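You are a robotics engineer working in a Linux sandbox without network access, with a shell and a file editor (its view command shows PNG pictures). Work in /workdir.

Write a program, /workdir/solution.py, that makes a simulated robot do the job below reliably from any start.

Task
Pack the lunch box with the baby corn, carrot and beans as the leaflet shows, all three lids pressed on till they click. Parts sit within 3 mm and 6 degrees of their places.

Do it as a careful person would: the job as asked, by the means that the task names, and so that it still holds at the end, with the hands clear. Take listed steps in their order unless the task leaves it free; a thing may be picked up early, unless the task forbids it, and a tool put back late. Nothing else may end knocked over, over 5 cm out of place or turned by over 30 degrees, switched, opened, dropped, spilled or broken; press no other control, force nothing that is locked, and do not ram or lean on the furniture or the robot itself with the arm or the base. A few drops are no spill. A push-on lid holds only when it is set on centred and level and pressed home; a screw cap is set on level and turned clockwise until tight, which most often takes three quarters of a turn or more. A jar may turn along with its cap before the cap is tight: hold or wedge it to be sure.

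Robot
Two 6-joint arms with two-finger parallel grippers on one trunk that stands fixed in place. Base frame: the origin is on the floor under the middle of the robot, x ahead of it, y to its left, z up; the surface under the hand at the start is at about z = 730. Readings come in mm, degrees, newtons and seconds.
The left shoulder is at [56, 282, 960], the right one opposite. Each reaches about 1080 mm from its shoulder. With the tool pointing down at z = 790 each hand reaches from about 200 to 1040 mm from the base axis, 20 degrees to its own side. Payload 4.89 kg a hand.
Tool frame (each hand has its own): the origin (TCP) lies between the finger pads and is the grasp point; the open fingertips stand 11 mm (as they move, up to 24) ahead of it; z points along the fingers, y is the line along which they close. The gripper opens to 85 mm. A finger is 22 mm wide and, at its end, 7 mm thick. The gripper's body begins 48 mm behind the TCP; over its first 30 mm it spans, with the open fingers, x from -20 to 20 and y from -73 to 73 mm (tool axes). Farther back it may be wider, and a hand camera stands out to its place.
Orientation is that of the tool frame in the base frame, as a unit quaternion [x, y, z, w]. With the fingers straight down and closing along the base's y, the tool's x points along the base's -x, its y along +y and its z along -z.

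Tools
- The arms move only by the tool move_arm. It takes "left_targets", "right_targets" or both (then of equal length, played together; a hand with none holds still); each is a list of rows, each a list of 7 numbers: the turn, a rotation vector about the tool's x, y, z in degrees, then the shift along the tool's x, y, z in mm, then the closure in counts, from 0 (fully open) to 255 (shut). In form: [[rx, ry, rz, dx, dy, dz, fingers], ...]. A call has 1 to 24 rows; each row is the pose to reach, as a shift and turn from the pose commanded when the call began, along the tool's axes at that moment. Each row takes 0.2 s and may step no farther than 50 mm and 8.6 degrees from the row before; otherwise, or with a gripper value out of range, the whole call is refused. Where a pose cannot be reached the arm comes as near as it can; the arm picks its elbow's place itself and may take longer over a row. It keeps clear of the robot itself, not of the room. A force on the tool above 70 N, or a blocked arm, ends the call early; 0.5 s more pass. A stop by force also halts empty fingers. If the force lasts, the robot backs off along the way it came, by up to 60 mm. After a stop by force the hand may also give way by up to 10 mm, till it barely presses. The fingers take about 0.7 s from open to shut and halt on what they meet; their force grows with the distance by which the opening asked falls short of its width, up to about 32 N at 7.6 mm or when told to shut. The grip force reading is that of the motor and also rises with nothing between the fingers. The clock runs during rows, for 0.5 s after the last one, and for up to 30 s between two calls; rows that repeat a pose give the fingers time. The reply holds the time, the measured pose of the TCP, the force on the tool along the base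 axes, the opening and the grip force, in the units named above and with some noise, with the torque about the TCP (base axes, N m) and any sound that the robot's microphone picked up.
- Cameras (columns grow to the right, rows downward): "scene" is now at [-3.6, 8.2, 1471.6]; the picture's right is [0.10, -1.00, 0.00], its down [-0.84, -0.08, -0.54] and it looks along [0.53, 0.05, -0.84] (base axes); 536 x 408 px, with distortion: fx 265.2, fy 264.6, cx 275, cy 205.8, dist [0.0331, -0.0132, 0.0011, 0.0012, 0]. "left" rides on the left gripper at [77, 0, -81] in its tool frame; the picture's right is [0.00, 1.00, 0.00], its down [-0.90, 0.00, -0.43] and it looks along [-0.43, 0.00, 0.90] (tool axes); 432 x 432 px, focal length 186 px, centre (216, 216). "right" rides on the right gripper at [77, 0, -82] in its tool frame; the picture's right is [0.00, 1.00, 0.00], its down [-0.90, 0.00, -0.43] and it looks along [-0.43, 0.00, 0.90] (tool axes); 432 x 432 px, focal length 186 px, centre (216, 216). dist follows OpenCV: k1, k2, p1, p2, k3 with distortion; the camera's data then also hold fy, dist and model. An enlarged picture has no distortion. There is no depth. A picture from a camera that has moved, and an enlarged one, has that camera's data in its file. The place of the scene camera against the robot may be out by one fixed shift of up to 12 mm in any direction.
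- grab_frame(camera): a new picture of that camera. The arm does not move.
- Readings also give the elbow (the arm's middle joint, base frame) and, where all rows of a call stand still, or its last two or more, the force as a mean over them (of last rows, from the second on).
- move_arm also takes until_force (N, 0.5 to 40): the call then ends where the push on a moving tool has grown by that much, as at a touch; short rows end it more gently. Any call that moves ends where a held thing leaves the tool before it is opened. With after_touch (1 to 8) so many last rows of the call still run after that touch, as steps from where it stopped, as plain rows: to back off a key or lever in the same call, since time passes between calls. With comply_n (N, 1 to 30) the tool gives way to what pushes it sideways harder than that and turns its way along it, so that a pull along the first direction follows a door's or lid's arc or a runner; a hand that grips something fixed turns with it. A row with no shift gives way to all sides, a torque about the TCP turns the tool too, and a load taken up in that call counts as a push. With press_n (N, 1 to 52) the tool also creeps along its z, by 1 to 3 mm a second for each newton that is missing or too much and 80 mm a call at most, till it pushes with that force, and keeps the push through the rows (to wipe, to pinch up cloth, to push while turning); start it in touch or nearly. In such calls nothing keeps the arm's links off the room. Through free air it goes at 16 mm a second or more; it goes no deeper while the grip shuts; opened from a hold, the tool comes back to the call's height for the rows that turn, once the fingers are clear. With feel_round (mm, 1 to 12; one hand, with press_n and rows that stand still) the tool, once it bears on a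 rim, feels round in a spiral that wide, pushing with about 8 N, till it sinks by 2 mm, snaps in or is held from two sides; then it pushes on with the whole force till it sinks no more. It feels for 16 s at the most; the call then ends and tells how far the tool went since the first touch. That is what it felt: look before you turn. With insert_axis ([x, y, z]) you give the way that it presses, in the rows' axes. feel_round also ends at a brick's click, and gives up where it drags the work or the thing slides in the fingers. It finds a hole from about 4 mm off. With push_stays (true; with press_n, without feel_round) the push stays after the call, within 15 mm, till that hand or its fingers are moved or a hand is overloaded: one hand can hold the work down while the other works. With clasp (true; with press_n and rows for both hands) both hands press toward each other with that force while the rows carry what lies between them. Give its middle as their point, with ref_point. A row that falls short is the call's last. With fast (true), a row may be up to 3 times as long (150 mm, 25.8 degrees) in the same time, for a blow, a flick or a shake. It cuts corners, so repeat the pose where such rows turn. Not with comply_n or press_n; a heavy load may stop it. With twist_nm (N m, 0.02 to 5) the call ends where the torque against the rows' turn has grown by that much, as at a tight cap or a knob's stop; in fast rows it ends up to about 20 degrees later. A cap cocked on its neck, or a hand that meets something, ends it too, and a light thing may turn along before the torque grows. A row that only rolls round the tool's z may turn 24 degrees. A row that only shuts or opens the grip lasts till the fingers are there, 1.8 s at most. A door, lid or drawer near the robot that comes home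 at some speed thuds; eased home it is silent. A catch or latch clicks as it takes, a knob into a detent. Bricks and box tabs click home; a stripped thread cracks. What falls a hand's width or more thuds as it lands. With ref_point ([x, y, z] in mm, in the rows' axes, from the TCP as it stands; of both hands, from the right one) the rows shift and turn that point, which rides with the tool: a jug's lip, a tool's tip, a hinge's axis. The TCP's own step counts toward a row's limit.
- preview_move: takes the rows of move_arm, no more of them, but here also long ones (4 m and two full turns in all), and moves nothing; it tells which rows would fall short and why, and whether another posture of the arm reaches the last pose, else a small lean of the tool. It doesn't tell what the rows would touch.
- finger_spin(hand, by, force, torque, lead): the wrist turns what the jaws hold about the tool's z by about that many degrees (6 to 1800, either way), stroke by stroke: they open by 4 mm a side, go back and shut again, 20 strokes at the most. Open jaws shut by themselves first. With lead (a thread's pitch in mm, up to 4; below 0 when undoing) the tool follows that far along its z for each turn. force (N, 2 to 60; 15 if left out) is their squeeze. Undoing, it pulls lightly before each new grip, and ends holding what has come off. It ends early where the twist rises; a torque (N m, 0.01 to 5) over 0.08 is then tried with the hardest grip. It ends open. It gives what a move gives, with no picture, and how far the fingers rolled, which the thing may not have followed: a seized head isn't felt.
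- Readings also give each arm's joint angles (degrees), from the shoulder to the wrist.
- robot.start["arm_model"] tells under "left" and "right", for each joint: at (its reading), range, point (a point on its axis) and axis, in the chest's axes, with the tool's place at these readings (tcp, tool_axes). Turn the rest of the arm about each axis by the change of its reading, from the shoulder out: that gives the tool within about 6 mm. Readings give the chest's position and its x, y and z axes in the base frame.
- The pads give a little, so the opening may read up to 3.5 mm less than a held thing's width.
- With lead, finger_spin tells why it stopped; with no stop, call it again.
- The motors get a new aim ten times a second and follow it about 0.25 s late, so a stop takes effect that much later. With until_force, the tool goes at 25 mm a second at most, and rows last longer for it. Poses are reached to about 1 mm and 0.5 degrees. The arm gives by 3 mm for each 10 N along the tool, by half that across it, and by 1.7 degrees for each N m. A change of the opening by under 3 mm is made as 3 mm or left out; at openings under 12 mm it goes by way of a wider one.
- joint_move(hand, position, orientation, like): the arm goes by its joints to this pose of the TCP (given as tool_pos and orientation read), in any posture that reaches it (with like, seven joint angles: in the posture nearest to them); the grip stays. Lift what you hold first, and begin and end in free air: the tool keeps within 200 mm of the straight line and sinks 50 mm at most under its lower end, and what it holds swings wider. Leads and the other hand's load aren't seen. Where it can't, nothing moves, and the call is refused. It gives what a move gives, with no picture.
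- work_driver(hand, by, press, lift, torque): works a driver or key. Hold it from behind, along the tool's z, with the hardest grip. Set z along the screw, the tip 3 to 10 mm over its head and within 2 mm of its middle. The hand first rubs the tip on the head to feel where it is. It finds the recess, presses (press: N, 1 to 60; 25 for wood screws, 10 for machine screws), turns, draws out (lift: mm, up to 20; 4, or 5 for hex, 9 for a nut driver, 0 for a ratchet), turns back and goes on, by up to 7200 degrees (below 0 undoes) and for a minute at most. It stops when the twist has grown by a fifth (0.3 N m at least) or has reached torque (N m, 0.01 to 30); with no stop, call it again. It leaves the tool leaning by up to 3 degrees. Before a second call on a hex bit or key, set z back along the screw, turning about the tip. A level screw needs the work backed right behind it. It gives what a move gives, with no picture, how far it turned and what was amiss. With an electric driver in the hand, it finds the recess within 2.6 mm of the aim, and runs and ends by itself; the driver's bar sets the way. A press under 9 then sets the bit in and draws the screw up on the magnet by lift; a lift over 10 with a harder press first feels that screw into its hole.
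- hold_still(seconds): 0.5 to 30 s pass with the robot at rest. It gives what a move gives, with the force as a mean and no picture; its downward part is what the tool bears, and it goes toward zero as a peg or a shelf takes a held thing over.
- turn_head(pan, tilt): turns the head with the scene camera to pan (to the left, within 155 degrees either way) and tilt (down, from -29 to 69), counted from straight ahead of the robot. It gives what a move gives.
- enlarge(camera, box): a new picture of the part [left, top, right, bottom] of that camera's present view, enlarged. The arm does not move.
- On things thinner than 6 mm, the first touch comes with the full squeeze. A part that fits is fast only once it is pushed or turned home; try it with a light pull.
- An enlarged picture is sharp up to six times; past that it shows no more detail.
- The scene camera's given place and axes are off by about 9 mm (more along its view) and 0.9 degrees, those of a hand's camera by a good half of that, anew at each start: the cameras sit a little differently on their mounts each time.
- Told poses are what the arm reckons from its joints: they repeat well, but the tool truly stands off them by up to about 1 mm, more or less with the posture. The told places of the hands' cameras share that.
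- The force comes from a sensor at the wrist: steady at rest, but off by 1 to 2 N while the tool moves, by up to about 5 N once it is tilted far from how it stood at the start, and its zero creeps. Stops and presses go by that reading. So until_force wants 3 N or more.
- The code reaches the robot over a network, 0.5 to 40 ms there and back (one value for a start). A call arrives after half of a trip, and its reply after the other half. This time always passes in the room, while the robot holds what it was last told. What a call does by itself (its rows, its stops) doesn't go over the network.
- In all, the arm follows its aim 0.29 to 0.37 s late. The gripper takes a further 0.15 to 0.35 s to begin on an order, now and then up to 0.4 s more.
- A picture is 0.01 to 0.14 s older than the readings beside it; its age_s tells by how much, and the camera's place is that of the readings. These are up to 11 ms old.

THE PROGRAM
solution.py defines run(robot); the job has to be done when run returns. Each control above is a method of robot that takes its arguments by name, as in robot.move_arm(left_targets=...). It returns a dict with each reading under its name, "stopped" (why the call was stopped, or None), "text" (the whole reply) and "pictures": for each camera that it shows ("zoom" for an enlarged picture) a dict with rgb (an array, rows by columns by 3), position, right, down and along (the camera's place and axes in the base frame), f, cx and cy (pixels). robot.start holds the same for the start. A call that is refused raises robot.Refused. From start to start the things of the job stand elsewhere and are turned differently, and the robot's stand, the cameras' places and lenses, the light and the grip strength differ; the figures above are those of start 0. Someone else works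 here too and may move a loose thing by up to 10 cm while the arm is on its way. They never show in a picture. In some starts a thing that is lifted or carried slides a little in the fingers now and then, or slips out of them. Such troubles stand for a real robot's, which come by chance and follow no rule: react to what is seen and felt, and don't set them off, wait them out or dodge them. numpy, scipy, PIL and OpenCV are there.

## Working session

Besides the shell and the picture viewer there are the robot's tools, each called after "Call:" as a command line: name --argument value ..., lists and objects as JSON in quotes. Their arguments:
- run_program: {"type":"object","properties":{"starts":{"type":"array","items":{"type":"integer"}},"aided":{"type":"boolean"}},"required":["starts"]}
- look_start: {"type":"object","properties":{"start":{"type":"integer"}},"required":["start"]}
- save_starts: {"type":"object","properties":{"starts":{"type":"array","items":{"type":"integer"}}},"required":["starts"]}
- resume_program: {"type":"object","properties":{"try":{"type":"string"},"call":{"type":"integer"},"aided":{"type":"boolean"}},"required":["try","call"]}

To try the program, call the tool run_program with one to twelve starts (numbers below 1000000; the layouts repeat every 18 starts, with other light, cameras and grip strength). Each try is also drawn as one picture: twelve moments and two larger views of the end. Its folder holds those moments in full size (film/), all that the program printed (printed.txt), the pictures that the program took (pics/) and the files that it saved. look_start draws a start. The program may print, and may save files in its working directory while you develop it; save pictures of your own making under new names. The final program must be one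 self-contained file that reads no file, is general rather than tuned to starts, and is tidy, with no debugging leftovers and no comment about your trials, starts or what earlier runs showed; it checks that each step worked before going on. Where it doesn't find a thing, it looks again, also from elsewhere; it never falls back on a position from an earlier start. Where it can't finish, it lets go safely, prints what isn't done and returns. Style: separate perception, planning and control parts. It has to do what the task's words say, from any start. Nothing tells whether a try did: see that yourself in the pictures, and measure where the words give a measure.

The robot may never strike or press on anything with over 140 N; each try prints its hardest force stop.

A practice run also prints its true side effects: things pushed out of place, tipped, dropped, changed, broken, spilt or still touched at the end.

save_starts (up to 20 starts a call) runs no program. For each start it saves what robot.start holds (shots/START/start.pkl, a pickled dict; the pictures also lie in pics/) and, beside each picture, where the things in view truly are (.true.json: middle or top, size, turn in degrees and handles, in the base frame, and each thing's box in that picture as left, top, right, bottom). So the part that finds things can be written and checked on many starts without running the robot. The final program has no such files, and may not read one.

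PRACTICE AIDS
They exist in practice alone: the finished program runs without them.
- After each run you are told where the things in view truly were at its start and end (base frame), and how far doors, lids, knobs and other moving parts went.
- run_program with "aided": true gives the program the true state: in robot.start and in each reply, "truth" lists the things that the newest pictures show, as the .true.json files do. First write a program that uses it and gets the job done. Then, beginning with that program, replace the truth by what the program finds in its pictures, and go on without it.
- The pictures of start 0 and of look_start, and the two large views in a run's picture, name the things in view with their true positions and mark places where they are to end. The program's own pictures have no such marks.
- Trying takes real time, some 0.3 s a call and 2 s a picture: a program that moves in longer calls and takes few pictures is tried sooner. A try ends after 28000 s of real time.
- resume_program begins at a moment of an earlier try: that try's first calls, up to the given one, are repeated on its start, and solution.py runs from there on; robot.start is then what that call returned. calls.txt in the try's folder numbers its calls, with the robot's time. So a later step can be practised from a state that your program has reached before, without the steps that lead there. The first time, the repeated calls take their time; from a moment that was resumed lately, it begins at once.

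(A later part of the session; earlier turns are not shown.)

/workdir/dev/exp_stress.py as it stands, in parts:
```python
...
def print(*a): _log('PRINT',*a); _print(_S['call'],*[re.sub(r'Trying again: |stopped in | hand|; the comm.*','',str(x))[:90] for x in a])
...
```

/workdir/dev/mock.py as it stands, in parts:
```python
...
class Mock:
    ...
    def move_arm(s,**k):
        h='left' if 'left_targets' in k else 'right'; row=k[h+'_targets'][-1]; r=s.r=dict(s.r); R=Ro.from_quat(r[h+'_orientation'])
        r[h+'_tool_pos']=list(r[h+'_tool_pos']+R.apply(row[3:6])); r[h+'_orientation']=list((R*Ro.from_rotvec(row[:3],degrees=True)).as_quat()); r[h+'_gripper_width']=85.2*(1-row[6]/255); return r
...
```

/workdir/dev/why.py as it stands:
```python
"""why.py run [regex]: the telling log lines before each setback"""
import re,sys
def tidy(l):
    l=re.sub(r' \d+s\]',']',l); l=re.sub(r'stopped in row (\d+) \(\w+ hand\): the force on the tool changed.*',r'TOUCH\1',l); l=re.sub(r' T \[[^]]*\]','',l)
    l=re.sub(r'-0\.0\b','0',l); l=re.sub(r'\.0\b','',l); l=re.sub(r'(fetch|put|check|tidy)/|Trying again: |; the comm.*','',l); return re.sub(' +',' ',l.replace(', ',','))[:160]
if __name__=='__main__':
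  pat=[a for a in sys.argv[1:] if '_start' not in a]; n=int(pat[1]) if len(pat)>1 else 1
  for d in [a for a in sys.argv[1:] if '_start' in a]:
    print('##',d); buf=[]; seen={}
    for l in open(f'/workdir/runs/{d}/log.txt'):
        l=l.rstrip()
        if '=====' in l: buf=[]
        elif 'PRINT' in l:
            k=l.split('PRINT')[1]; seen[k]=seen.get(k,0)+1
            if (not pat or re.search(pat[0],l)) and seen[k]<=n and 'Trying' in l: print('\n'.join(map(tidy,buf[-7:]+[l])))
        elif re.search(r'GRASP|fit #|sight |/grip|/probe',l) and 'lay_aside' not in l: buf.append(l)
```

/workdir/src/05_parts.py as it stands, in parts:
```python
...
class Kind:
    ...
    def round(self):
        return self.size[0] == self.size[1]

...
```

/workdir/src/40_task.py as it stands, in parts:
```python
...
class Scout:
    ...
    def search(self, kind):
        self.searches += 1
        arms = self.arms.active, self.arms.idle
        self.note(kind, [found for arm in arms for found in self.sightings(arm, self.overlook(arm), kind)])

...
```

View /workdir/tmp/a.png

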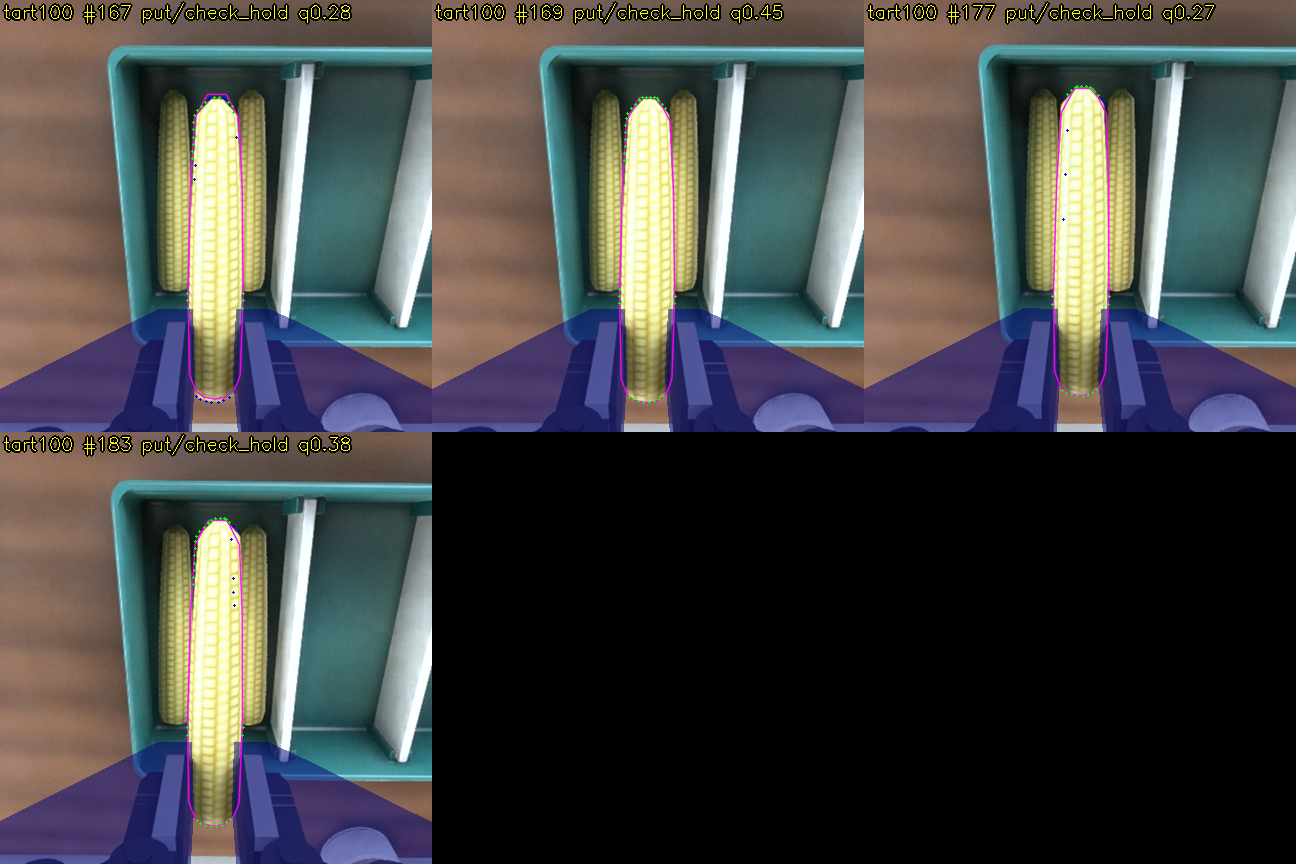

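```bash
cd /workdir && cat > dev/low.py <<'E'
"""low.py prefix: the lowering probes: how far short they stopped"""
import sys,re,glob,ast
for d in sorted(glob.glob(f'/workdir/runs/{sys.argv[1]}*')):
    out=[]; kind=None; rel=None; z0=None
    for l in open(d+'/log.txt'):
        m=re.search(r'===== ([a-z ]+) \[',l)
        if m: kind=m[1]
        m=re.search(r'RELEASE (\[.*\])',l)
        if m: rel=ast.literal_eval(m[1])
        m=re.search(r'lower/(settle|move) \d+ (\[.*?\])',l)
        if m: z0=ast.literal_eval(m[2])[2]
        m=re.search(r'SETTLE \d+ \[.*?\] (\[.*\])',l)
        if m: dz=ast.literal_eval(m[1])[2]
        m=re.search(r'lower/probe \d+ (\[.*?\]) F (\[.*?\]).* w (\S+) (\S+)(.*)',l)
        if m and kind!='chopstick':
            z=ast.literal_eval(m[1])[2]; F=ast.literal_eval(m[2])
            out.append(f"{kind.split()[-1][:3]} s{-rel[3]:.0f} left{z-(z0-dz-48):.1f} F{F[2]} g{float(m[4]):.0f}{'T' if 'stopped' in m[5] else ''}")
    print(d[-8:],' | '.join(out))
E
python dev/low.py 035
```

```text
start100 cor s1 left0.9 F0.8 g20 | cor s10 left0.8 F0.1 g22 | cor s17 left4.5 F0.0 g25T | cor s16 left5.2 F-0.3 g24T | cor s17 left5.0 F-0.2 g25T
start101 cor s-0 left1.3 F1.2 g19T | cor s26 left0.7 F-0.2 g19T | cor s16 left1.8 F-0.2 g19T | car s18 left1.5 F1.8 g21T | car s32 left1.9 F1.6 g20T | car s18 left1.6 F3.9 g20 | bea s20 left0.8 F3.6 g16 | bea s32 left1.2 F3.5 g16 | bea s19 left0.9 F3.6 g20
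start102 
start103 cor s-0 left0.6 F1.3 g14 | cor s25 left0.7 F3.5 g19 | cor s17 left1.5 F0.1 g18T | car s0 left1.9 F0.3 g20T | car s31 left1.7 F-0.6 g21T | car s18 left1.0 F1.1 g19 | bea s20 left0.5 F0.5 g17 | bea s32 left1.2 F1.8 g19
start104 cor s1 left0.5 F1.0 g17 | cor s26 left1.4 F0.9 g14T | cor s16 left0.5 F2.3 g14 | car s18 left1.7 F2.5 g17 | car s31 left1.2 F0.9 g14T | car s18 left1.5 F1.1 g15T | bea s20 left0.9 F2.7 g21 | bea s32 left0.8 F1.9 g14 | bea s20 left0.5 F2.1 g14
start105 cor s-0 left1.4 F1.0 g19T | cor s24 left8.4 F-1.6 g20T | cor s25 left7.3 F-1.3 g20T | cor s25 left0.9 F-1.3 g20T | cor s16 left4.8 F-0.9 g20T | cor s16 left3.4 F-1.1 g20T | cor s16 left1.2 F-0.2 g20T | car s18 left1.2 F1.8 g21T | car s31 left4.4 F2.4 g20T | car s31 left3.8 F2.2 g21T | car s32 left2.1 F2.9 g21T | car s18 left2.2 F1.8 g20T | bea s20 left1.4 F4.3 g19 | bea s32 left1.3 F3.3 g20T | bea s20 left0.7 F4.0 g15
start106 cor s3 left1.2 F1.2 g19T | cor s25 left1.9 F1.0 g19T | cor s18 left0.7 F0.9 g16 | car s18 left5.2 F-0.6 g18T | car s18 left4.4 F-0.4 g18T | car s18 left1.4 F2.3 g18 | car s31 left2.1 F-0.4 g18T | car s18 left4.6 F-0.3 g18T | car s18 left3.5 F-0.5 g18T | car s18 left1.7 F0.3 g18T | bea s21 left1.0 F2.0 g17 | bea s32 left3.2 F-1.2 g17T | bea s32 left2.1 F-0.9 g18T | bea s20 left1.2 F0.3 g15T
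start107 cor s0 left1.4 F-0.6 g23T | cor s24 left0.9 F0.3 g23 | cor s16 left0.9 F-0.2 g16T | car s17 left1.1 F2.0 g19 | car s32 left1.4 F0.3 g18T | car s18 left1.5 F2.0 g18 | bea s20 left0.4 F2.3 g20 | bea s32 left1.2 F2.4 g17 | bea s20 left0.8 F0.5 g22T
start108 
start109 cor s0 left1.6 F0.8 g17T | cor s25 left1.0 F0.6 g22T | cor s16 left1.2 F0.0 g17T | car s18 left2.0 F1.0 g17T | car s31 left1.7 F1.4 g19T | car s18 left1.5 F3.3 g20 | bea s20 left0.8 F4.1 g26 | bea s33 left-0.4 F1.6 g22 | bea s20 left0.8 F2.6 g14
start110 cor s-0 left1.2 F0.4 g19T | cor s8 left0.4 F-0.1 g18 | cor s16 left0.9 F2.5 g18 | car s18 left1.2 F4.0 g17 | car s32 left1.6 F0.9 g17T | car s18 left1.5 F0.7 g18T | bea s20 left0.9 F3.2 g23 | bea s31 left0.7 F4.3 g21 | bea s20 left0.7 F3.3 g22
start111 cor s1 left0.2 F1.6 g14 | cor s24 left0.2 F0.7 g13T | cor s16 left1.0 F0.3 g13T | car s17 left1.2 F0.5 g13T | car s31 left1.3 F2.7 g14 | car s18 left1.7 F0.8 g15T | bea s20 left1.3 F1.5 g18 | bea s32 left0.7 F0.3 g13T | bea s20 left0.9 F-0.5 g13T
```

```bash
cd /workdir && for r in 100 105 106; do python dev/why.py 035_start$r "in the way" 3 | grep -v "box \[" | cut -c1-150; done
```

```text
## 035_start100
[226] l probe 7 [405.8,478.9,770.6,84.7,-0.2,0.2] F [0.3,-0.1,0.5] w 26.4 0
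[227] l grip 1 [405.8,478.9,770.6,84.7,-0.2,0.2] F [0.3,0.1,0.2] w 14.8 25.4
[230] fit #167 check_hold baby corn [472.5,150.7,823.6,0.2,-0.2,0] d [-0.9,-0.1,0,0.1,0,0] q 0.28
[230] fit #168 check_hold baby corn [471.6,150.8,823.6,0.1,-0.2,0] d [-1.8,0,0,0,0,0] q 0.43
[230] fit #169 check_hold baby corn [471.9,150.8,823.5,0.1,1.5,0] d [-1.6,0.1,-0.1,0.1,1.8,0] q 0.45
[236] l lower/probe 17 [456.7,151.6,792.6,-180,-17.1,-0.1] F [0.5,-0.2,0] w 14.8 24.6 TOUCH17
[236] PRINT something is in the way of the baby corn
[306] l probe 7 [480.6,304.1,770.7,135,0,0.1] F [-0.1,0.2,0.5] w 26 0
[307] l grip 1 [480.6,304.1,770.6,135,0,0.1] F [-0.2,0.2,0.3] w 14.8 25.4
[310] fit #189 check_hold baby corn [472.4,151.2,823.4,0,0,-0.1] d [-0.8,-0.1,0,0,0,0] q 0.41
[310] fit #190 check_hold baby corn [471.9,151.2,823.4,0,0,-0.1] d [-1.4,-0.1,0,-0.1,0,0] q 0.42
[310] fit #191 check_hold baby corn [472,151.2,823.2,0,1.1,-0.1] d [-1.2,-0.1,-0.2,0,1.2,0] q 0.44
[314] l lower/probe 17 [455.2,151.5,793.1,-179.8,-16.6,-0.3] F [0.3,-0.3,-0.3] w 14.8 24.2 TOUCH17
[314] PRINT something is in the way of the baby corn
[338] l probe 7 [482.2,302.4,770.9,134.8,0,0.1] F [0.5,-0.2,0.2] w 26 0
[339] l grip 1 [482.2,302.4,770.9,134.8,0,0.1] F [0.4,-0.1,0.1] w 14.8 24.4
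[342] fit #199 check_hold baby corn [473,151.1,823.3,0.1,-0.2,0.1] d [-0.9,-0.1,0,0,0,0] q 0.29
[342] fit #200 check_hold baby corn [472.2,151.1,823.3,0.1,-0.2,0.1] d [-1.7,-0.1,0,-0.1,0,0] q 0.38
[342] fit #201 check_hold baby corn [472.3,151.2,822.5,0.1,2.4,0.1] d [-1.5,0,-0.8,0,2.6,0] q 0.43
[349] l lower/probe 17 [457.4,151.4,793.3,-179.7,-16.9,-0.2] F [0.4,0.1,-0.2] w 14.8 25.1 TOUCH17
[349] PRINT something is in the way of the baby corn
## 035_start105
[180] l probe 7 [689.1,447.9,760.4,1.3,0.1,0.1] F [0,-0.7,1] w 18.7 0 TOUCH7
[181] l grip 1 [689,447.9,760.4,1.4,0.1,0.1] F [0.1,-0.4,0.6] w 14.8 19.1
[184] fit #166 check_hold baby corn [572.2,84.9,822.3,-0.1,0.1,0] d [-0.7,0.3,0,0,0,0] q 0.96
[184] fit #167 check_hold baby corn [571.8,84.9,822.3,-0.1,0.1,0] d [-1.1,0.3,0,0,0,0] q 0.97
[184] fit #168 check_hold baby corn [571.8,84.9,820.6,-0.2,4.3,0] d [-1.1,0.2,-1.7,-0.1,4.1,0] q 0.99
[188] l lower/probe 17 [562.4,91.9,804.7,179.9,-24,0.1] F [-1,1.5,-1.6] w 14.8 19.9 TOUCH16
[188] PRINT something is in the way of the baby corn
[192] fit #170 check_hold baby corn [572.2,84.9,822.2,0,-0.2,0.1] d [-1,-0.1,0,0,0,0] q 0.79
[192] fit #171 check_hold baby corn [571.2,84.9,822.2,0,-0.2,0.1] d [-2.1,0,0,0,0,0] q 0.99
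[192] fit #172 check_hold baby corn [571.1,84.9,819.8,-0.2,5.1,0.1] d [-2.2,-0.1,-2.4,-0.1,5.3,0] q 0.99
[196] l lower/probe 17 [565.2,91.5,803.6,-180,-24.8,-0.1] F [-0.5,1.4,-1.3] w 14.8 20.2 TOUCH16
[196] PRINT something is in the way of the baby corn
[252] l probe 7 [770.8,344.3,770.7,0,0,0] F [0.1,-0.4,0.2] w 26.5 0.1
[253] l grip 1 [770.8,344.2,770.7,0,0,0] F [0,-0.4,0.5] w 14.8 19.4
[256] fit #190 check_hold baby corn [572.7,101.5,823.8,0,-0.1,0.1] d [-0.6,-0.2,0,0,0,0] q 0.54
[256] fit #191 check_hold baby corn [572.3,101.6,823.8,-0.1,-0.1,0.1] d [-1,-0.1,0,0,0,0] q 0.6
[256] fit #192 check_hold baby corn [572.4,101.6,821,-0.2,6.2,0.1] d [-0.9,-0.2,-2.7,-0.1,6.3,0] q 0.6
[263] l lower/probe 17 [554.7,101.3,792.8,180,-16.4,0.1] F [-0.8,0.8,-0.9] w 14.8 19.7 TOUCH17
[263] PRINT something is in the way of the baby corn
[357] l probe 7 [538.2,441.3,771.7,36.4,-0.1,0.4] F [-0.4,-0.4,0.1] w 23.6 0.1
[358] l grip 1 [538.1,441.4,771.7,36.4,-0.1,0.4] F [-0.2,-0.4,0.3] w 12.1 16.8
[360] fit #223 check_hold carrot [573.1,30,821.6,-0.1,0.1,0] d [-0.5,0.3,0,0,0,0] q 0.9
[360] fit #224 check_hold carrot [572.8,30,821.6,-0.1,0.1,0] d [-0.9,0.3,0,-0.1,0,0] q 0.9
[360] fit #225 check_hold carrot [572.6,30,823.5,-0.1,0.2,0] d [-1.1,0.3,2,0,0.1,0] q 0.9
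[372] l lower/probe 17 [578.9,29,809.2,0.1,-31.2,0.1] F [-0.2,-1.7,2.4] w 12.1 20.4 TOUCH17
[372] PRINT something is in the way of the carrot
[376] fit #227 check_hold carrot [573.2,29.8,821.8,-0.1,0.1,-0.1] d [-0.3,-0.1,0,0.1,0,0] q 0.9
[376] fit #228 check_hold carrot [573.1,29.8,821.8,-0.1,0.1,-0.1] d [-0.4,-0.1,0,0.1,0,0] q 0.9
[376] fit #229 check_hold carrot [572.9,29.9,821.7,0,-3.1,-0.1] d [-0.5,-0.1,-0.2,0.1,-3.1,0] q 0.92
[383] l lower/probe 16 [578.9,29.9,808.7,0,-31.1,0] F [0.1,-1.9,2.2] w 12.1 21.2 TOUCH16
[383] PRINT something is in the way of the carrot
## 035_start106
[243] l probe 7 [521.5,394.8,771.9,30.7,0.2,0.2] F [-0.6,0.9,0.6] w 24.4 0
[244] l grip 1 [521.3,394.9,771.3,30.7,0.2,0.2] F [-0.2,1.1,0.5] w 12 18
[246] fit #186 check_hold carrot [523.6,8.8,821.4,0,-0.4,0] d [0.1,0.1,0,-0.1,0,0] q 0.91
[246] fit #187 check_hold carrot [523.6,8.8,821.4,0,-0.4,0] d [0.2,0.1,0,-0.1,0,0] q 0.91
[246] fit #188 check_hold carrot [523.4,8.7,824.9,0,-0.8,0] d [0,0,3.5,-0.1,-0.4,0] q 0.91
[252] l lower/probe 17 [540.9,-2.3,798.7,0,-17.9,-0.1] F [1.5,0.6,-0.6] w 12 18 TOUCH17
[252] PRINT something is in the way of the carrot
[256] fit #190 check_hold carrot [523.2,8.7,821.9,-0.1,-0.6,0] d [0.1,-0.3,0,-0.1,0,0] q 0.91
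[256] fit #191 check_hold carrot [523.3,8.7,821.9,-0.1,-0.6,0] d [0.1,-0.3,0,-0.1,0,0] q 0.91
[256] fit #192 check_hold carrot [523.3,8.7,821.3,-0.1,-0.6,0] d [0.2,-0.3,-0.6,-0.1,0,0] q 0.91
[261] l lower/probe 17 [540.8,-2.4,797.9,0.2,-18.4,0.2] F [1.7,0.8,-0.4] w 12 17.7 TOUCH17
[261] PRINT something is in the way of the carrot
[339] l probe 7 [438.5,96.5,771.7,-14.4,0,-0.2] F [-0.5,1.2,0.2] w 23.5 0
[340] l grip 1 [438.5,96.5,771.7,-14.4,0,-0.2] F [-1,1.4,0.1] w 12 18.1
[342] fit #218 check_hold carrot [523.5,-5.5,821.1,-179.6,0.2,0.1] d [0,0.1,0,0.2,0,0] q 0.72
[342] fit #219 check_hold carrot [523.5,-5.5,821.1,-179.5,0.2,0.1] d [0,0.2,0,0.3,0,0] q 0.74
[342] fit #220 check_hold carrot [523.7,-5.5,818.6,-179.7,9,0.1] d [-0.2,0.2,-2.5,0,8.8,0] q 0.72
[348] l lower/probe 17 [541.5,-5,798,-0.4,-18.1,0.1] F [1.1,1,-0.3] w 12 17.7 TOUCH17
[348] PRINT something is in the way of the carrot
[446] l probe 7 [553.1,277.3,768.6,-61.2,-0.2,-0.1] F [0,1.1,0.6] w 22.5 0.1
[447] l grip 1 [553.1,277.3,768.5,-61.2,-0.2,-0.1] F [-0.2,1,0.3] w 10.1 18.1
[449] fit #253 check_hold bean [521.8,-65.4,823.1,179.9,-0.3,-0.2] d [0.1,0,0,0.1,0,0] q 1
[449] fit #254 check_hold bean [521.8,-65.4,823.1,179.9,-0.3,-0.2] d [0.1,0,0,0.1,0,0] q 1
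[449] fit #255 check_hold bean [521.7,-65.3,820.9,179.8,5.2,-0.2] d [0.2,-0.1,-2.1,0,5.5,0] q 1
[458] l lower/probe 17 [528.8,-65.3,807.1,-0.3,-32.4,0.1] F [2.6,-0.2,-1.2] w 10.1 17.4 TOUCH17
[458] PRINT something is in the way of the bean
```

```bash
cd /workdir && grep -n "ROW" runs/035_start100/log.txt | cut -c1-220; sed -n 234,238p runs/035_start100/calls.txt | cut -c1-400; grep -n "lower/probe" runs/035_start100/log.txt | cut -c1-330; for r in 105 106; do grep -E "fetch/probe|lay_aside/probe" runs/035_start$r/log.txt | grep -B1 lay_aside | cut -c1-110; done
```

```text
167:[143 186s] ROW baby corn v67 [[-0.1, -10.6, -0.1]] true [] PUSH 40 [473.4, 167.5, 773.8, -0.1, -0.0, 0.0] [473.5, 180.1, 773.8, -0.0, -0.0, 0.0]
183:[158 207s] ROW baby corn v69 [[-0.1, -0.2, -1.8]] true []
211:[183 236s] ROW baby corn v76 [[-0.1, -0.3, -1.7], [0.1, 11.0, 0.3]] true [] PUSH 40 [473.9, 132.6, 780.9, -179.7, -0.0, 0.0] [473.8, 119.6, 780.9, 180.0, -0.0, 0.0]
226:[197 257s] ROW baby corn v78 [[-0.1, -0.2, -1.8], [-0.3, 5.4, 1.1]] true [] PUSH 35 [475.8, 131.9, 774.3, -178.9, -0.0, 0.0] [475.9, 124.5, 774.3, -180.0, -0.0, 0.0]
245:[215 284s] ROW baby corn v80 [[-0.1, -0.3, -1.8], [0.1, 0.6, 1.5]] true []
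234 309.6 s move_arm
235 310.9 s move_arm
236 314.8 s move_arm
237 316.1 s move_arm
238 317.6 s move_arm
162:[138 180s]    l put/lower/probe 17 [505.3, 156.7, 775.3, -0.1, -0.6, 0.1] F [0.7, -0.2, 0.8] T [0.05, 0.06, 0.02] w 11.2 19.7 
206:[178 231s]    l put/lower/probe 17 [497.9, 145.8, 785.3, -0.4, -9.4, 0.1] F [-0.2, -0.5, 0.1] T [0.08, -0.05, 0.04] w 11.6 21.8 
269:[236 315s]    l put/lower/probe 17 [456.7, 151.6, 792.6, -180.0, -17.1, -0.1] F [0.5, -0.2, 0.0] T [0.05, 0.08, -0.02] w 14.8 24.6 stopped in row 17 (left hand): the force on the tool changed by as much as 
353:[314 469s]    l put/lower/probe 17 [455.2, 151.5, 793.1, -179.8, -16.6, -0.3] F [0.3, -0.3, -0.3] T [0.07, 0.07, -0.03] w 14.8 24.2 stopped in row 17 (left hand): the force on the tool changed by as much as 
394:[349 534s]    l put/lower/probe 17 [457.4, 151.4, 793.3, -179.7, -16.9, -0.2] F [0.4, 0.1, -0.2] T [0.02, 0.07, -0.01] w 14.8 25.1 stopped in row 17 (left hand): the force on the tool changed by as much as 
[180 235s]    l fetch/probe 7 [689.1, 447.9, 760.4, 1.3, 0.1, 0.1] F [0.0, -0.7, 1.0] T [0.09, 0.0, 0.01] w 18
[201 273s]    l recover/lay_aside/probe 11 [483.0, 62.6, 773.9, -89.7, 0.1, -0.1] F [0.2, -0.3, 0.8] T [0.04, 
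--
[252 339s]    l fetch/probe 7 [770.8, 344.3, 770.7, 0.0, -0.0, 0.0] F [0.1, -0.4, 0.2] T [0.04, 0.0, 0.01] w 2
[276 380s]    l recover/lay_aside/probe 11 [482.6, 80.5, 771.0, -90.0, -0.0, 0.2] F [0.0, -0.8, 0.4] T [0.1, 0
--
[357 483s]    l fetch/probe 7 [538.2, 441.3, 771.7, 36.4, -0.1, 0.4] F [-0.4, -0.4, 0.1] T [0.05, -0.05, 0.01]
[388 532s]    l recover/lay_aside/probe 11 [482.9, 61.1, 773.5, 89.8, 0.1, 0.1] F [-0.4, -0.9, 0.0] T [0.13, -
--
[722 948s]    r fetch/probe 7 [606.0, -246.1, 768.1, 90.2, 0.2, 0.0] F [1.3, -0.1, 0.2] T [0.01, 0.2, 0.0] w 4
[765 1028s]    r recover/lay_aside/probe 11 [562.6, -130.0, 768.2, 178.3, 0.1, -0.1] F [1.2, 0.1, 0.0] T [-0.0
[779 1043s]    r fetch/probe 7 [561.7, -129.5, 767.6, -1.5, 0.0, 0.1] F [1.4, -0.3, 0.6] T [0.04, 0.22, 0.01] 
[818 1119s]    r recover/lay_aside/probe 11 [562.7, -130.5, 767.8, 178.4, 0.1, 0.2] F [1.0, -1.0, 2.2] T [0.11
[832 1135s]    r fetch/probe 7 [562.4, -130.5, 767.1, -1.4, 0.1, 0.1] F [1.5, -0.6, 0.3] T [0.1, 0.23, 0.02] w
[869 1208s]    r recover/lay_aside/probe 11 [561.9, -130.3, 767.6, 178.6, -0.0, -0.2] F [1.1, -0.1, 0.1] T [0.
[883 1224s]    r fetch/probe 7 [562.0, -130.0, 767.0, -1.3, 0.1, -0.0] F [1.4, -0.5, 0.6] T [0.08, 0.22, 0.01]
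[918 1296s]    r withdraw/recover/lay_aside/probe 11 [560.9, -129.7, 766.8, 178.3, -0.0, -0.1] F [1.7, -0.4, -
[243 326s]    l fetch/probe 7 [521.5, 394.8, 771.9, 30.7, 0.2, 0.2] F [-0.6, 0.9, 0.6] T [-0.11, -0.1, 0.04] w
[266 364s]    l recover/lay_aside/probe 11 [542.7, 120.7, 772.5, 0.2, 0.1, 0.1] F [-0.6, 1.1, 0.5] T [-0.12, -
--
[339 459s]    l fetch/probe 7 [438.5, 96.5, 771.7, -14.4, -0.0, -0.2] F [-0.5, 1.2, 0.2] T [-0.18, -0.07, 0.03
[362 497s]    l recover/lay_aside/probe 11 [433.3, 30.3, 772.8, 89.4, -0.0, 0.0] F [-0.3, 1.2, 0.3] T [-0.18, 
```

```bash
cd /workdir && ls runs/035_start100/film | head -20; ls runs/035_start100/pics | tail -5; cat dev/util.py | head -60
```

```text
00_0s.png
01_20s.png
02_44s.png
03_83s.png
04_105s.png
05_135s.png
06_173s.png
07_215s.png
08_267s.png
09_376s.png
10_471s.png
11_560s.png
386_zoom.png
387_zoom.json
387_zoom.png
398_zoom.json
398_zoom.png
import pickle, numpy as np, cv2, glob, sys
from PIL import Image
def grid(ims,cols,out='/workdir/tmp/a.png',scale=1):
    ims=[np.dstack([i]*3) if i.ndim==2 else i for i in ims]; ims=[np.clip(i,0,255).astype(np.uint8) for i in ims]
    h=max(i.shape[0] for i in ims); w=max(i.shape[1] for i in ims)
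    ims=[np.pad(i,((0,h-i.shape[0]),(0,w-i.shape[1]),(0,0))) for i in ims]
    while len(ims)%cols: ims.append(ims[0]*0)
    M=np.vstack([np.hstack(ims[i:i+cols]) for i in range(0,len(ims),cols)])
    if scale!=1: M=cv2.resize(M,None,fx=scale,fy=scale,interpolation=cv2.INTER_AREA if scale<1 else cv2.INTER_CUBIC)
    Image.fromarray(M).save(out)
def load(d): return pickle.load(open(f'/workdir/runs/{d}/log.pkl','rb'))
def src(g,*names):
    for f in sorted(glob.glob('/workdir/src/*.py')):
        if not names or any(n in f for n in names): exec(compile(open(f).read(),f,'exec'),g)
def overlay(g,v,kind,pose,txt=''):
    im=np.clip(v.image,0,255).astype(np.uint8).copy(); im[v.hidden>0]=im[v.hidden>0]//2+np.uint8([0,0,60])
    px=v.project(g['apply'](pose,kind.shape))[0]; cv2.polylines(im,[cv2.convexHull(np.clip(px*16,-3e5,3e5).astype(np.int32))],True,(255,0,255),1,cv2.LINE_AA,4)
    t=g['Trace'](v,kind,pose,1.2)
    for p,m in zip(t.pixels,t.misses(pose)): cv2.circle(im,tuple(int(round(a)) for a in p),1,(0,255,0) if abs(m)<2.5 else (0,0,255),-1)
    cv2.putText(im,txt,(3,18),0,.6,(0,0,0),4); cv2.putText(im,txt,(3,18),0,.6,(255,255,0),1); return im
```

```bash
cd /workdir && cat dev/exp_lid.py | head -30; cat build.sh; cp solution.py tmp/sol_035.py
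cat > solution.py <<'E'
import numpy as np
from scipy.spatial.transform import Rotation
def run(robot):
    def show(r):
        p=np.array(r['left_tool_pos']); g=robot.grab_frame(camera='left')
        T=[t for t in g['truth'] if any(k in t['name'] for k in('corn','carrot','bean')) and np.hypot(*(np.array(t['centre'])-p)[:2])<55]
        print(p,r['left_ft_force'],r['left_gripper_width'],[(t['centre'],t['yaw'],t['tilt']) for t in T])
    r=robot.move_arm(left_targets=[[0,0,0,0,0,0,CNT(robot)]]*2)
    R=Rotation.from_quat(r['left_orientation']).as_matrix(); print('hand tilt',np.degrees(np.arccos(-R[2,2]))); show(r)
    def down(d,n):
        return robot.move_arm(left_targets=[[0,0,0,*(R.T@[0,0,-d*min(i+1,n)/n]).tolist(),CNT(robot)] for i in range(n+2)])
    show(down(37,8))
    for i in range(6):
        r=down(1.7,1); print(r['left_tool_pos'],r['left_ft_force'],r['left_torque'])
    show(r)
def CNT(robot):
    w=robot.start['left_gripper_width']; g=14.4 if w>13.5 else 12 if w>11 else 10.2
    return int(round(255*(1-(g-4.5)/85.2)))
E
```

```text
def run(robot):
    robot.start['pictures']['right']=robot.grab_frame(camera='right')['pictures']['right']
    arm=Arm(robot,'right'); arm.counts=arm.to_counts(17)
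    h0=frame(473.3,-121.8,826.6,89.8)
    for dx,dy,dyaw in [(0,0,0),(0,0,.5),(0,0,-.5),(.7,0,0),(-.7,0,0),(0,.7,0),(0,-.7,0),(.7,.7,0),(-.7,.7,0),(.7,-.7,0),(-.7,-.7,0),(0,0,.25),(0,0,-.25),(0,0,-.75),(0,0,-1),(0,0,1),(.5,0,-.5),(-.5,0,-.5),(0,.5,-.5),(0,-.5,-.5),(1,0,-.5),(-1,0,-.5),(0,1,-.5),(0,-1,-.5)]:
        h=frame(dx,dy)@h0@frame(yaw=dyaw)
        arm.move(at_height(arm.aim,826.6)); arm.move(h); arm.settle(h); arm.probe(12)
        print((dx,dy,dyaw),np.round(coords(arm.pose)-coords(h0),2)[:4],arm.reading('torque')[:2])
    T=robot.grab_frame(camera='scene')['truth']; print([t['centre'] for t in T if 'box' in t['name']])
#!/bin/bash
# build.sh [dev tails...]
cd /workdir; cat src/*.py "$@" > solution.py && python -m py_compile solution.py && wc -l solution.py
```

Call:
resume_program --try "035_start100" --call 235 --aided true

```text
start 100: the program ran to its end; ended at 322 s after 11 calls; force stops 0; side effects: lb cob2 is still touched; picture: runs/036_start100/film.png
truly, at the start (base frame, mm): divider middle [597.0, 155.0, 757.0], turned 0.0 degrees; divider middle [597.0, 5.0, 757.0], turned 0.0 degrees; baby corn cob middle [558.0, 389.0, 749.0], turned 173.0 degrees; carrot baton middle [615.0, 490.0, 745.0], turned -134.0 degrees; trimmed bean middle [491.0, 482.0, 747.0], turned 57.0 degrees; baby corn cob middle [359.0, 209.0, 749.0], turned -6.0 degrees; carrot baton middle [342.0, 478.0, 748.0], turned 56.0 degrees; trimmed bean middle [662.0, 190.0, 747.0], turned -140.0 degrees; baby corn cob middle [403.0, 449.0, 749.0], turned -95.0 degrees; carrot baton middle [682.0, 373.0, 746.0], turned 165.0 degrees; trimmed bean middle [402.0, 313.0, 747.0], turned 138.0 degrees; sauce pot middle [339.0, 65.0, 753.0], turned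 -15.0 degrees; short chopstick middle [365.0, -195.0, 754.0], turned -90.0 degrees; short chopstick middle [405.0, -195.0, 754.0], turned -90.0 degrees; sauce pot lid middle [453.0, -170.0, 748.0], turned -90.0 degrees; lunch box lid middle [607.0, -244.0, 752.0], turned 92.0 degrees
truly, at the end (base frame, mm): divider middle [473.0, 70.0, 761.0], turned 90.0 degrees; divider middle [473.0, 121.0, 761.0], turned -90.0 degrees; baby corn cob middle [473.0, 167.0, 753.0], turned -2.0 degrees; carrot baton middle [615.0, 490.0, 745.0], turned -134.0 degrees; trimmed bean middle [490.0, 482.0, 746.0], turned 57.0 degrees; baby corn cob middle [474.0, 135.0, 753.0], turned 1.0 degrees; carrot baton middle [342.0, 478.0, 748.0], turned 56.0 degrees; baby corn cob middle [476.0, 152.0, 761.0], turned 0.0 degrees; carrot baton middle [682.0, 373.0, 746.0], turned 165.0 degrees; trimmed bean middle [402.0, 313.0, 747.0], turned 138.0 degrees; sauce pot middle [339.0, 65.0, 753.0], turned -15.0 degrees; short chopstick middle [365.0, -195.0, 754.0], turned -90.0 degrees; short chopstick middle [405.0, -195.0, 754.0], turned -90.0 degrees; sauce pot lid middle [453.0, -170.0, 748.0], turned -90.0 degrees; lunch box lid middle [607.0, -244.0, 752.0], turned 92.0 degrees; chopstick cover middle [506.0, -195.0, 749.0], turned -90.0 degrees
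hand tilt 17.022251260470437
[456.5 151.3 835.9] [0.1, -0.2, -0.1] 14.8 [([473.0, 167.0, 753.0], -1.0, 1), ([473.0, 135.0, 753.0], 1.0, 44), ([476.0, 151.0, 805.0], 0.0, 22)]
[456.4 151.4 799. ] [0.9, -0.4, 0.2] 14.8 [([473.0, 167.0, 753.0], -1.0, 1), ([473.0, 135.0, 753.0], 1.0, 44), ([476.0, 152.0, 768.0], 0.0, 22)]
[455.9, 151.6, 797.5] [0.6, -0.2, 0.0] [0.06, 0.1, 0.0]
[456.7, 151.6, 795.8] [0.1, -0.5, 0.0] [0.12, 0.02, -0.02]
[456.5, 151.6, 793.9] [0.1, -0.7, 0.4] [0.14, 0.01, -0.04]
[456.6, 151.6, 793.1] [-0.7, -0.2, 3.0] [0.09, -0.03, -0.01]
[456.4, 151.6, 792.1] [-1.5, -0.2, 3.6] [0.09, -0.01, -0.02]
[455.7, 151.5, 790.4] [-2.2, -0.3, 3.6] [0.12, 0.05, -0.02]
[455.7 151.5 790.4] [-2.2, -0.3, 3.6] 14.8 [([473.0, 167.0, 753.0], -2.0, 1), ([474.0, 135.0, 753.0], 1.0, 44), ([476.0, 152.0, 761.0], 0.0, 19)]
```

Call:
resume_program --try "035_start106" --call 251 --aided true

```text
start 106: the program ran to its end; ended at 349 s after 11 calls; force stops 0; side effects: lb baton0 is still touched; picture: runs/037_start106/film.png
truly, at the start (base frame, mm): divider middle [647.0, 55.0, 757.0], turned 0.0 degrees; divider middle [647.0, -95.0, 757.0], turned 0.0 degrees; baby corn cob middle [735.0, 356.0, 745.0], turned 18.0 degrees; carrot baton middle [495.0, 379.0, 748.0], turned 31.0 degrees; trimmed bean middle [648.0, 397.0, 743.0], turned 72.0 degrees; baby corn cob middle [663.0, 195.0, 749.0], turned 123.0 degrees; carrot baton middle [410.0, 8.0, 748.0], turned -141.0 degrees; trimmed bean middle [644.0, 278.0, 747.0], turned -5.0 degrees; baby corn cob middle [566.0, 146.0, 749.0], turned -103.0 degrees; carrot baton middle [409.0, 104.0, 748.0], turned -14.0 degrees; trimmed bean middle [539.0, 303.0, 747.0], turned 119.0 degrees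; sauce pot middle [401.0, -91.0, 753.0], turned 76.0 degrees; short chopstick middle [415.0, -295.0, 754.0], turned -90.0 degrees; short chopstick middle [455.0, -295.0, 754.0], turned -90.0 degrees; sauce pot lid middle [503.0, -270.0, 748.0], turned -90.0 degrees; lunch box lid middle [674.0, -383.0, 752.0], turned 72.0 degrees
truly, at the end (base frame, mm): divider middle [523.0, 20.0, 761.0], turned 90.0 degrees; divider middle [523.0, -30.0, 761.0], turned -90.0 degrees; baby corn cob middle [522.0, 53.0, 753.0], turned 4.0 degrees; carrot baton middle [520.0, -2.0, 764.0], turned 0.0 degrees; trimmed bean middle [648.0, 397.0, 743.0], turned 72.0 degrees; baby corn cob middle [523.0, 67.0, 753.0], turned -3.0 degrees; carrot baton middle [410.0, 8.0, 748.0], turned -141.0 degrees; baby corn cob middle [527.0, 35.0, 753.0], turned 1.0 degrees; carrot baton middle [409.0, 104.0, 748.0], turned -14.0 degrees; trimmed bean middle [539.0, 303.0, 747.0], turned 119.0 degrees; sauce pot middle [401.0, -91.0, 753.0], turned 76.0 degrees; short chopstick middle [415.0, -295.0, 754.0], turned -90.0 degrees; short chopstick middle [455.0, -295.0, 754.0], turned -90.0 degrees; sauce pot lid middle [503.0, -270.0, 748.0], turned -90.0 degrees; lunch box lid middle [674.0, -383.0, 752.0], turned 72.0 degrees; chopstick cover middle [556.0, -295.0, 749.0], turned -90.0 degrees
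hand tilt 18.058757965882524
[540.9  -2.  842. ] [1.3, 0.8, -0.8] 12.0 [([520.0, -2.0, 809.0], 0.0, 21), ([527.0, 35.0, 753.0], 1.0, 1)]
[540.7  -2.1 805. ] [1.5, 0.7, 0.0] 12.0 [([520.0, -2.0, 771.0], 0.0, 21), ([527.0, 35.0, 753.0], 1.0, 1)]
[540.7, -2.1, 802.8] [1.4, 1.0, -0.2] [-0.12, 0.2, 0.0]
[540.7, -2.1, 801.7] [1.3, 0.7, -0.4] [-0.06, 0.18, 0.02]
[540.7, -2.3, 799.6] [1.1, 0.4, -0.6] [-0.02, 0.13, 0.01]
[541.0, -2.2, 798.9] [1.9, 0.5, 2.2] [-0.03, 0.29, 0.0]
[541.3, -2.5, 797.9] [2.1, 1.1, 3.2] [-0.07, 0.31, -0.02]
[541.7, -2.6, 796.6] [3.0, 0.8, 4.1] [-0.04, 0.29, 0.0]
[541.7  -2.6 796.6] [3.0, 0.8, 4.1] 12.0 [([520.0, -2.0, 764.0], 0.0, 19), ([527.0, 35.0, 753.0], 1.0, 1)]
```

```bash
cd /workdir && cp tmp/sol_035.py solution.py && cat > dev/low2.py <<'E'
"""low2.py prefix kind: slant, hold fit, stop, and how the piece then lay"""
import sys,re,glob,ast
rows=[]
for d in sorted(glob.glob(f'/workdir/runs/{sys.argv[1]}*')):
    kind=None; pend=None; prev=[]; fits=[]
    for l in open(d+'/log.txt'):
        m=re.search(r'===== ([a-z ]+) \[',l)
        if m:
            if m[1]!=kind: prev=[]
            kind=m[1]; pend=None; fits=[]
        if not kind or sys.argv[2] not in kind: continue
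        m=re.search(r'check_hold .* d (\[.*?\]) q (\S+)',l)
        if m: fits.append((ast.literal_eval(m[1]),float(m[2])))
        m=re.search(r'RELEASE (\[.*\])',l)
        if m: rel=ast.literal_eval(m[1])
        m=re.search(r'lower/(settle|move) \d+ (\[.*?\])',l)
        if m and not pend: z0=ast.literal_eval(m[2])[2]
        m=re.search(r'SETTLE \d+ \[.*?\] (\[.*\])',l)
        if m and not pend: dz=ast.literal_eval(m[1])[2]
        m=re.search(r'lower/probe \d+ (\[.*?\]) F (\[.*?\]).* w (\S+) (\S+)(.*)',l)
        if m and not pend:
            z=ast.literal_eval(m[1])[2]; F=ast.literal_eval(m[2])
            k=1 if fits[1][1]*.95>fits[0][1] else 0
            pend=(-rel[3],f"{d[-3:]} w{m[3]} fit{k} dx{fits[k][0][0]:+.1f} ({fits[1][0][0]:+.1f} p{fits[2][0][4]:+.1f} q{fits[1][1]}) left{z-(z0-dz-48):.1f} F{F[2]}{'T' if 'stopped' in m[5] else ''}")
        m=re.search(r'ROW [a-z ]+ v\d+ (\[.*?\]\]) true',l)
        if m:
            now=ast.literal_eval(m[1])
            if pend: rows.append((pend[0],f"s{pend[0]:.0f} {pend[1]} -> {now[-1]}")); pend=None
            prev=now
for s,r in sorted(rows): print(r)
E
python dev/low2.py 035 corn; python dev/low2.py 035 carrot | cut -c1-100; python dev/low2.py 035 bean
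```

```text
s-0 103 w11.6 fit0 dx-0.5 (-0.6 p+3.0 q1.0) left0.6 F1.3 -> [0.3, -13.9, -0.1]
s-0 101 w15.0 fit0 dx+0.1 (+0.1 p+0.6 q0.96) left1.3 F1.2T -> [-0.9, -15.9, -0.2]
s-0 105 w14.8 fit0 dx+0.0 (+0.1 p+1.7 q0.97) left1.4 F1.0T -> [-1.2, -15.2, 0.1]
s-0 110 w14.8 fit0 dx+0.2 (+0.3 p+0.5 q0.97) left1.2 F0.4T -> [-0.7, -15.6, -0.1]
s0 107 w15.0 fit0 dx+0.3 (+0.5 p+1.7 q0.97) left1.4 F-0.6T -> [-0.1, -16.1, -0.1]
s0 109 w14.8 fit0 dx+0.2 (+0.3 p+1.3 q0.95) left1.6 F0.8T -> [-0.1, -15.4, 0.4]
s1 100 w11.2 fit1 dx-1.7 (-1.7 p+1.7 q0.99) left0.9 F0.8 -> [-0.1, -10.6, -0.1]
s1 104 w11.7 fit0 dx-0.3 (-0.4 p+2.3 q1.0) left0.5 F1.0 -> [0.2, -10.3, -0.1]
s1 111 w11.2 fit1 dx-2.2 (-2.2 p+0.4 q1.0) left0.2 F1.6 -> [0.8, -10.4, -0.0]
s3 106 w14.7 fit0 dx+0.1 (+0.1 p+2.7 q0.97) left1.2 F1.2T -> [0.3, -12.6, 0.0]
s8 110 w11.5 fit0 dx+0.0 (+0.0 p+2.0 q0.99) left0.4 F-0.1 -> [-0.1, 10.4, -0.4]
s10 100 w11.6 fit0 dx-0.4 (-0.5 p+1.8 q1.0) left0.8 F0.1 -> [0.1, 11.0, 0.3]
s16 105 w14.8 fit0 dx-0.4 (-0.8 p+3.1 q0.56) left1.2 F-0.2T -> [0.4, 0.4, 0.4]
s16 107 w14.3 fit0 dx+0.2 (+0.4 p+8.9 q0.59) left0.9 F-0.2T -> [0.7, -0.6, -0.2]
s16 109 w14.8 fit1 dx-0.6 (-0.6 p+5.1 q0.71) left1.2 F0.0T -> [0.2, 0.1, -0.1]
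s16 110 w14.8 fit0 dx-0.2 (-0.3 p+6.0 q0.53) left0.9 F2.5 -> [1.4, -0.2, 0.1]
s16 104 w14.8 fit0 dx+0.5 (+1.0 p-1.3 q0.36) left0.5 F2.3 -> [0.9, 0.1, -0.4]
s16 101 w15.0 fit0 dx-0.1 (-0.1 p+12.6 q0.6) left1.8 F-0.2T -> [1.1, 0.4, 0.2]
s16 111 w14.7 fit1 dx+0.6 (+0.6 p+0.3 q0.54) left1.0 F0.3T -> [1.5, -0.1, -0.0]
s17 103 w14.8 fit0 dx+0.4 (+0.7 p-2.0 q0.44) left1.5 F0.1T -> [1.1, -0.1, -0.4]
s18 106 w13.2 fit0 dx-0.3 (-0.4 p+13.0 q0.65) left0.7 F0.9 -> [-1.0, 1.2, 3.1]
s24 111 w15.2 fit0 dx+0.6 (+0.9 p-0.8 q1.0) left0.2 F0.7T -> [0.8, -5.5, -1.2]
s24 107 w15.0 fit0 dx+0.0 (+0.0 p+2.3 q0.96) left0.9 F0.3 -> [2.6, 5.9, 0.2]
s25 103 w14.8 fit0 dx+0.0 (+0.1 p+0.9 q0.97) left0.7 F3.5 -> [3.6, 7.0, 0.4]
s25 106 w14.7 fit0 dx+0.2 (+0.3 p+2.6 q0.96) left1.9 F1.0T -> [4.0, 6.5, 0.5]
s25 109 w15.5 fit0 dx+0.0 (+0.1 p-0.6 q0.99) left1.0 F0.6T -> [2.5, 12.6, -1.5]
s25 105 w14.8 fit0 dx-0.1 (-0.2 p+2.3 q0.96) left0.9 F-1.3T -> [3.7, 6.5, -0.1]
s26 101 w15.0 fit0 dx+0.2 (+0.3 p+1.1 q0.97) left0.7 F-0.2T -> [3.6, 7.0, -0.2]
s26 104 w14.8 fit0 dx+0.6 (+1.0 p-0.3 q0.96) left1.4 F0.9T -> [2.5, 6.1, 0.3]
s0 103 w12.1 fit0 dx-0.2 (-0.3 p+7.2 q0.91) left1.9 F0.3T -> [0.6, -13.4, -0.2]
s17 107 w11.9 fit0 dx-0.1 (-0.2 p-0.4 q0.92) left1.1 F2.0 -> [-0.4, -11.6, 0.1]
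s17 111 w12.0 fit0 dx-0.3 (-0.4 p+9.4 q0.53) left1.2 F0.5T -> [-0.0, -11.5, -0.0]
s18 101 w11.9 fit0 dx+0.2 (+0.3 p+2.2 q0.68) left1.6 F3.9 -> [-0.2, 0.1, 0.0]
s18 106 w12.0 fit0 dx+0.2 (+0.3 p+10.0 q0.61) left1.4 F2.3 -> [0.2, -11.7, -0.1]
s18 111 w12.0 fit0 dx+0.0 (+0.1 p+2.1 q0.76) left1.7 F0.8T -> [-0.1, 0.2, -0.1]
s18 103 w12.4 fit0 dx-0.2 (-0.4 p-10.8 q0.65) left1.0 F1.1 -> [-0.7, 0.9, -1.0]
s18 107 w11.9 fit0 dx-0.2 (-0.2 p+9.4 q0.79) left1.5 F2.0 -> [0.3, 0.2, 0.1]
s18 110 w12.0 fit0 dx+0.1 (+0.2 p-10.9 q0.69) left1.2 F4.0 -> [0.2, -11.3, -0.2]
s18 105 w12.1 fit0 dx-0.3 (-0.5 p+8.0 q0.91) left1.2 F1.8T -> [-0.4, -11.1, -0.1]
s18 106 w12.0 fit0 dx+0.1 (+0.2 p+6.4 q0.75) left1.7 F0.3T -> [-0.1, 0.1, -0.3]
s18 109 w12.0 fit1 dx-0.8 (-0.8 p-5.0 q0.56) left1.5 F3.3 -> [-0.1, 0.1, -0.2]
s18 110 w12.0 fit0 dx+0.2 (+0.3 p+9.4 q0.66) left1.5 F0.7T -> [-0.0, 0.9, 0.0]
s18 105 w12.1 fit0 dx-0.2 (-0.4 p-3.5 q0.6) left2.2 F1.8T -> [0.5, 0.3, -0.2]
s18 104 w12.1 fit0 dx-0.0 (-0.0 p+12.7 q0.95) left1.7 F2.5 -> [1.0, -11.5, -0.0]
s18 101 w11.9 fit0 dx-0.0 (-0.0 p+0.8 q0.91) left1.5 F1.8T -> [0.7, -11.3, -0.3]
s18 104 w12.1 fit0 dx+0.0 (+0.0 p+3.4 q0.63) left1.5 F1.1T -> [0.4, 0.5, -0.1]
s18 109 w12.5 fit0 dx-0.3 (-0.5 p-10.5 q0.61) left2.0 F1.0T -> [0.9, -12.9, 0.5]
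s31 103 w12.1 fit0 dx-0.6 (-0.9 p+1.8 q0.92) left1.7 F-0.6T -> [0.1, -0.4, 0.1]
s31 106 w12.0 fit0 dx-0.4 (-0.5 p+2.0 q0.98) left2.1 F-0.4T -> [0.5, 0.0, -0.2]
s31 109 w12.0 fit0 dx+0.2 (+0.2 p-0.2 q0.88) left1.7 F1.4T -> [0.5, -0.5, 0.2]
s31 111 w12.0 fit0 dx-0.0 (-0.1 p+1.4 q0.91) left1.3 F2.7 -> [0.1, -0.1, 0.0]
s31 104 w12.1 fit0 dx+0.4 (+0.5 p-6.2 q0.92) left1.2 F0.9T -> [0.6, -0.1, -0.2]
s32 107 w11.9 fit0 dx-0.1 (-0.1 p-1.3 q0.91) left1.4 F0.3T -> [0.4, -0.3, -0.2]
s32 110 w12.3 fit0 dx-0.2 (-0.3 p+6.8 q0.79) left1.6 F0.9T -> [-0.8, 0.5, 1.5]
s32 105 w12.1 fit0 dx+0.1 (+0.1 p+1.6 q0.91) left2.1 F2.9T -> [0.6, 0.3, -0.1]
s32 101 w11.9 fit0 dx-0.0 (-0.1 p+2.7 q0.84) left1.9 F1.6T -> [0.7, 0.1, -0.0]
s19 101 w9.5 fit0 dx-0.3 (-0.7 p-6.7 q0.39) left0.9 F3.6 -> [-0.2, -1.4, 0.3]
s20 104 w10.1 fit0 dx-0.2 (-0.2 p-6.7 q1.0) left0.9 F2.7 -> [-0.3, -10.9, -0.0]
s20 105 w9.5 fit0 dx-0.2 (-0.4 p-12.4 q0.8) left1.4 F4.3 -> [-0.3, -11.2, -0.1]
s20 105 w9.5 fit0 dx-0.4 (-0.6 p-4.4 q0.85) left0.7 F4.0 -> [-0.7, 0.1, 0.1]
s20 109 w9.2 fit0 dx-0.2 (-0.3 p-13.1 q0.58) left0.8 F2.6 -> [-0.1, -1.4, 0.3]
s20 111 w9.9 fit0 dx+0.0 (+0.0 p+16.0 q0.97) left0.9 F-0.5T -> [0.3, 0.4, -0.5]
s20 110 w9.2 fit0 dx+0.1 (+0.1 p-5.3 q0.71) left0.7 F3.3 -> [-0.2, -1.2, 0.4]
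s20 107 w8.8 fit0 dx-0.1 (-0.1 p-18.3 q0.59) left0.4 F2.3 -> [-0.1, -10.7, 0.5]
s20 103 w9.5 fit0 dx-0.1 (-0.2 p-11.9 q0.66) left0.5 F0.5 -> [-0.2, -11.2, -0.5]
s20 110 w10.1 fit0 dx-0.2 (-0.3 p+8.1 q0.97) left0.9 F3.2 -> [-0.1, -11.3, -0.2]
s20 111 w9.9 fit0 dx+0.1 (+0.2 p+8.7 q1.0) left1.3 F1.5 -> [-0.4, -10.4, 0.0]
s20 107 w9.2 fit0 dx+0.0 (+0.1 p+11.9 q0.71) left0.8 F0.5T -> [-1.3, -1.2, 1.0]
s20 104 w10.1 fit0 dx-0.2 (-0.3 p+1.2 q0.58) left0.5 F2.1 -> [-0.4, -0.0, -0.4]
s20 101 w9.5 fit0 dx-0.0 (-0.1 p-8.5 q1.0) left0.8 F3.6 -> [-0.0, -10.0, 0.1]
s20 109 w9.9 fit0 dx-0.4 (-0.6 p+10.0 q0.98) left0.8 F4.1 -> [0.5, -10.5, 0.1]
s20 106 w10.1 fit0 dx-0.1 (-0.2 p-5.1 q0.85) left1.2 F0.3T -> [-0.5, -1.0, 0.4]
s21 106 w10.1 fit0 dx+0.2 (+0.2 p+6.9 q0.97) left1.0 F2.0 -> [-0.1, -11.2, -0.1]
s31 110 w9.2 fit0 dx+0.2 (+0.2 p-8.5 q1.0) left0.7 F4.3 -> [-0.0, -0.2, 0.4]
s32 103 w10.0 fit0 dx+0.3 (+0.4 p+3.3 q1.0) left1.2 F1.8 -> [0.8, 0.1, -0.1]
s32 107 w9.5 fit0 dx+0.1 (+0.2 p+7.5 q1.0) left1.2 F2.4 -> [-0.5, 0.1, 0.1]
s32 101 w9.2 fit0 dx-0.1 (-0.1 p-11.5 q0.73) left1.2 F3.5 -> [-0.2, -0.4, 0.1]
s32 105 w9.5 fit0 dx-0.0 (-0.1 p+10.6 q0.86) left1.3 F3.3T -> [-0.4, -0.2, 0.1]
s32 104 w10.1 fit0 dx-0.0 (-0.0 p+5.7 q1.0) left0.8 F1.9 -> [0.4, -0.3, -0.0]
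s32 106 w10.1 fit0 dx-0.0 (-0.0 p+5.2 q1.0) left2.1 F-0.9T -> [0.2, -0.2, -0.3]
s32 111 w9.9 fit0 dx-0.2 (-0.3 p-3.6 q1.0) left0.7 F0.3T -> [0.5, -0.2, -0.4]
s33 109 w9.7 fit0 dx-0.2 (-0.4 p-10.4 q0.84) left-0.4 F1.6 -> [-0.2, -0.5, 0.1]
```

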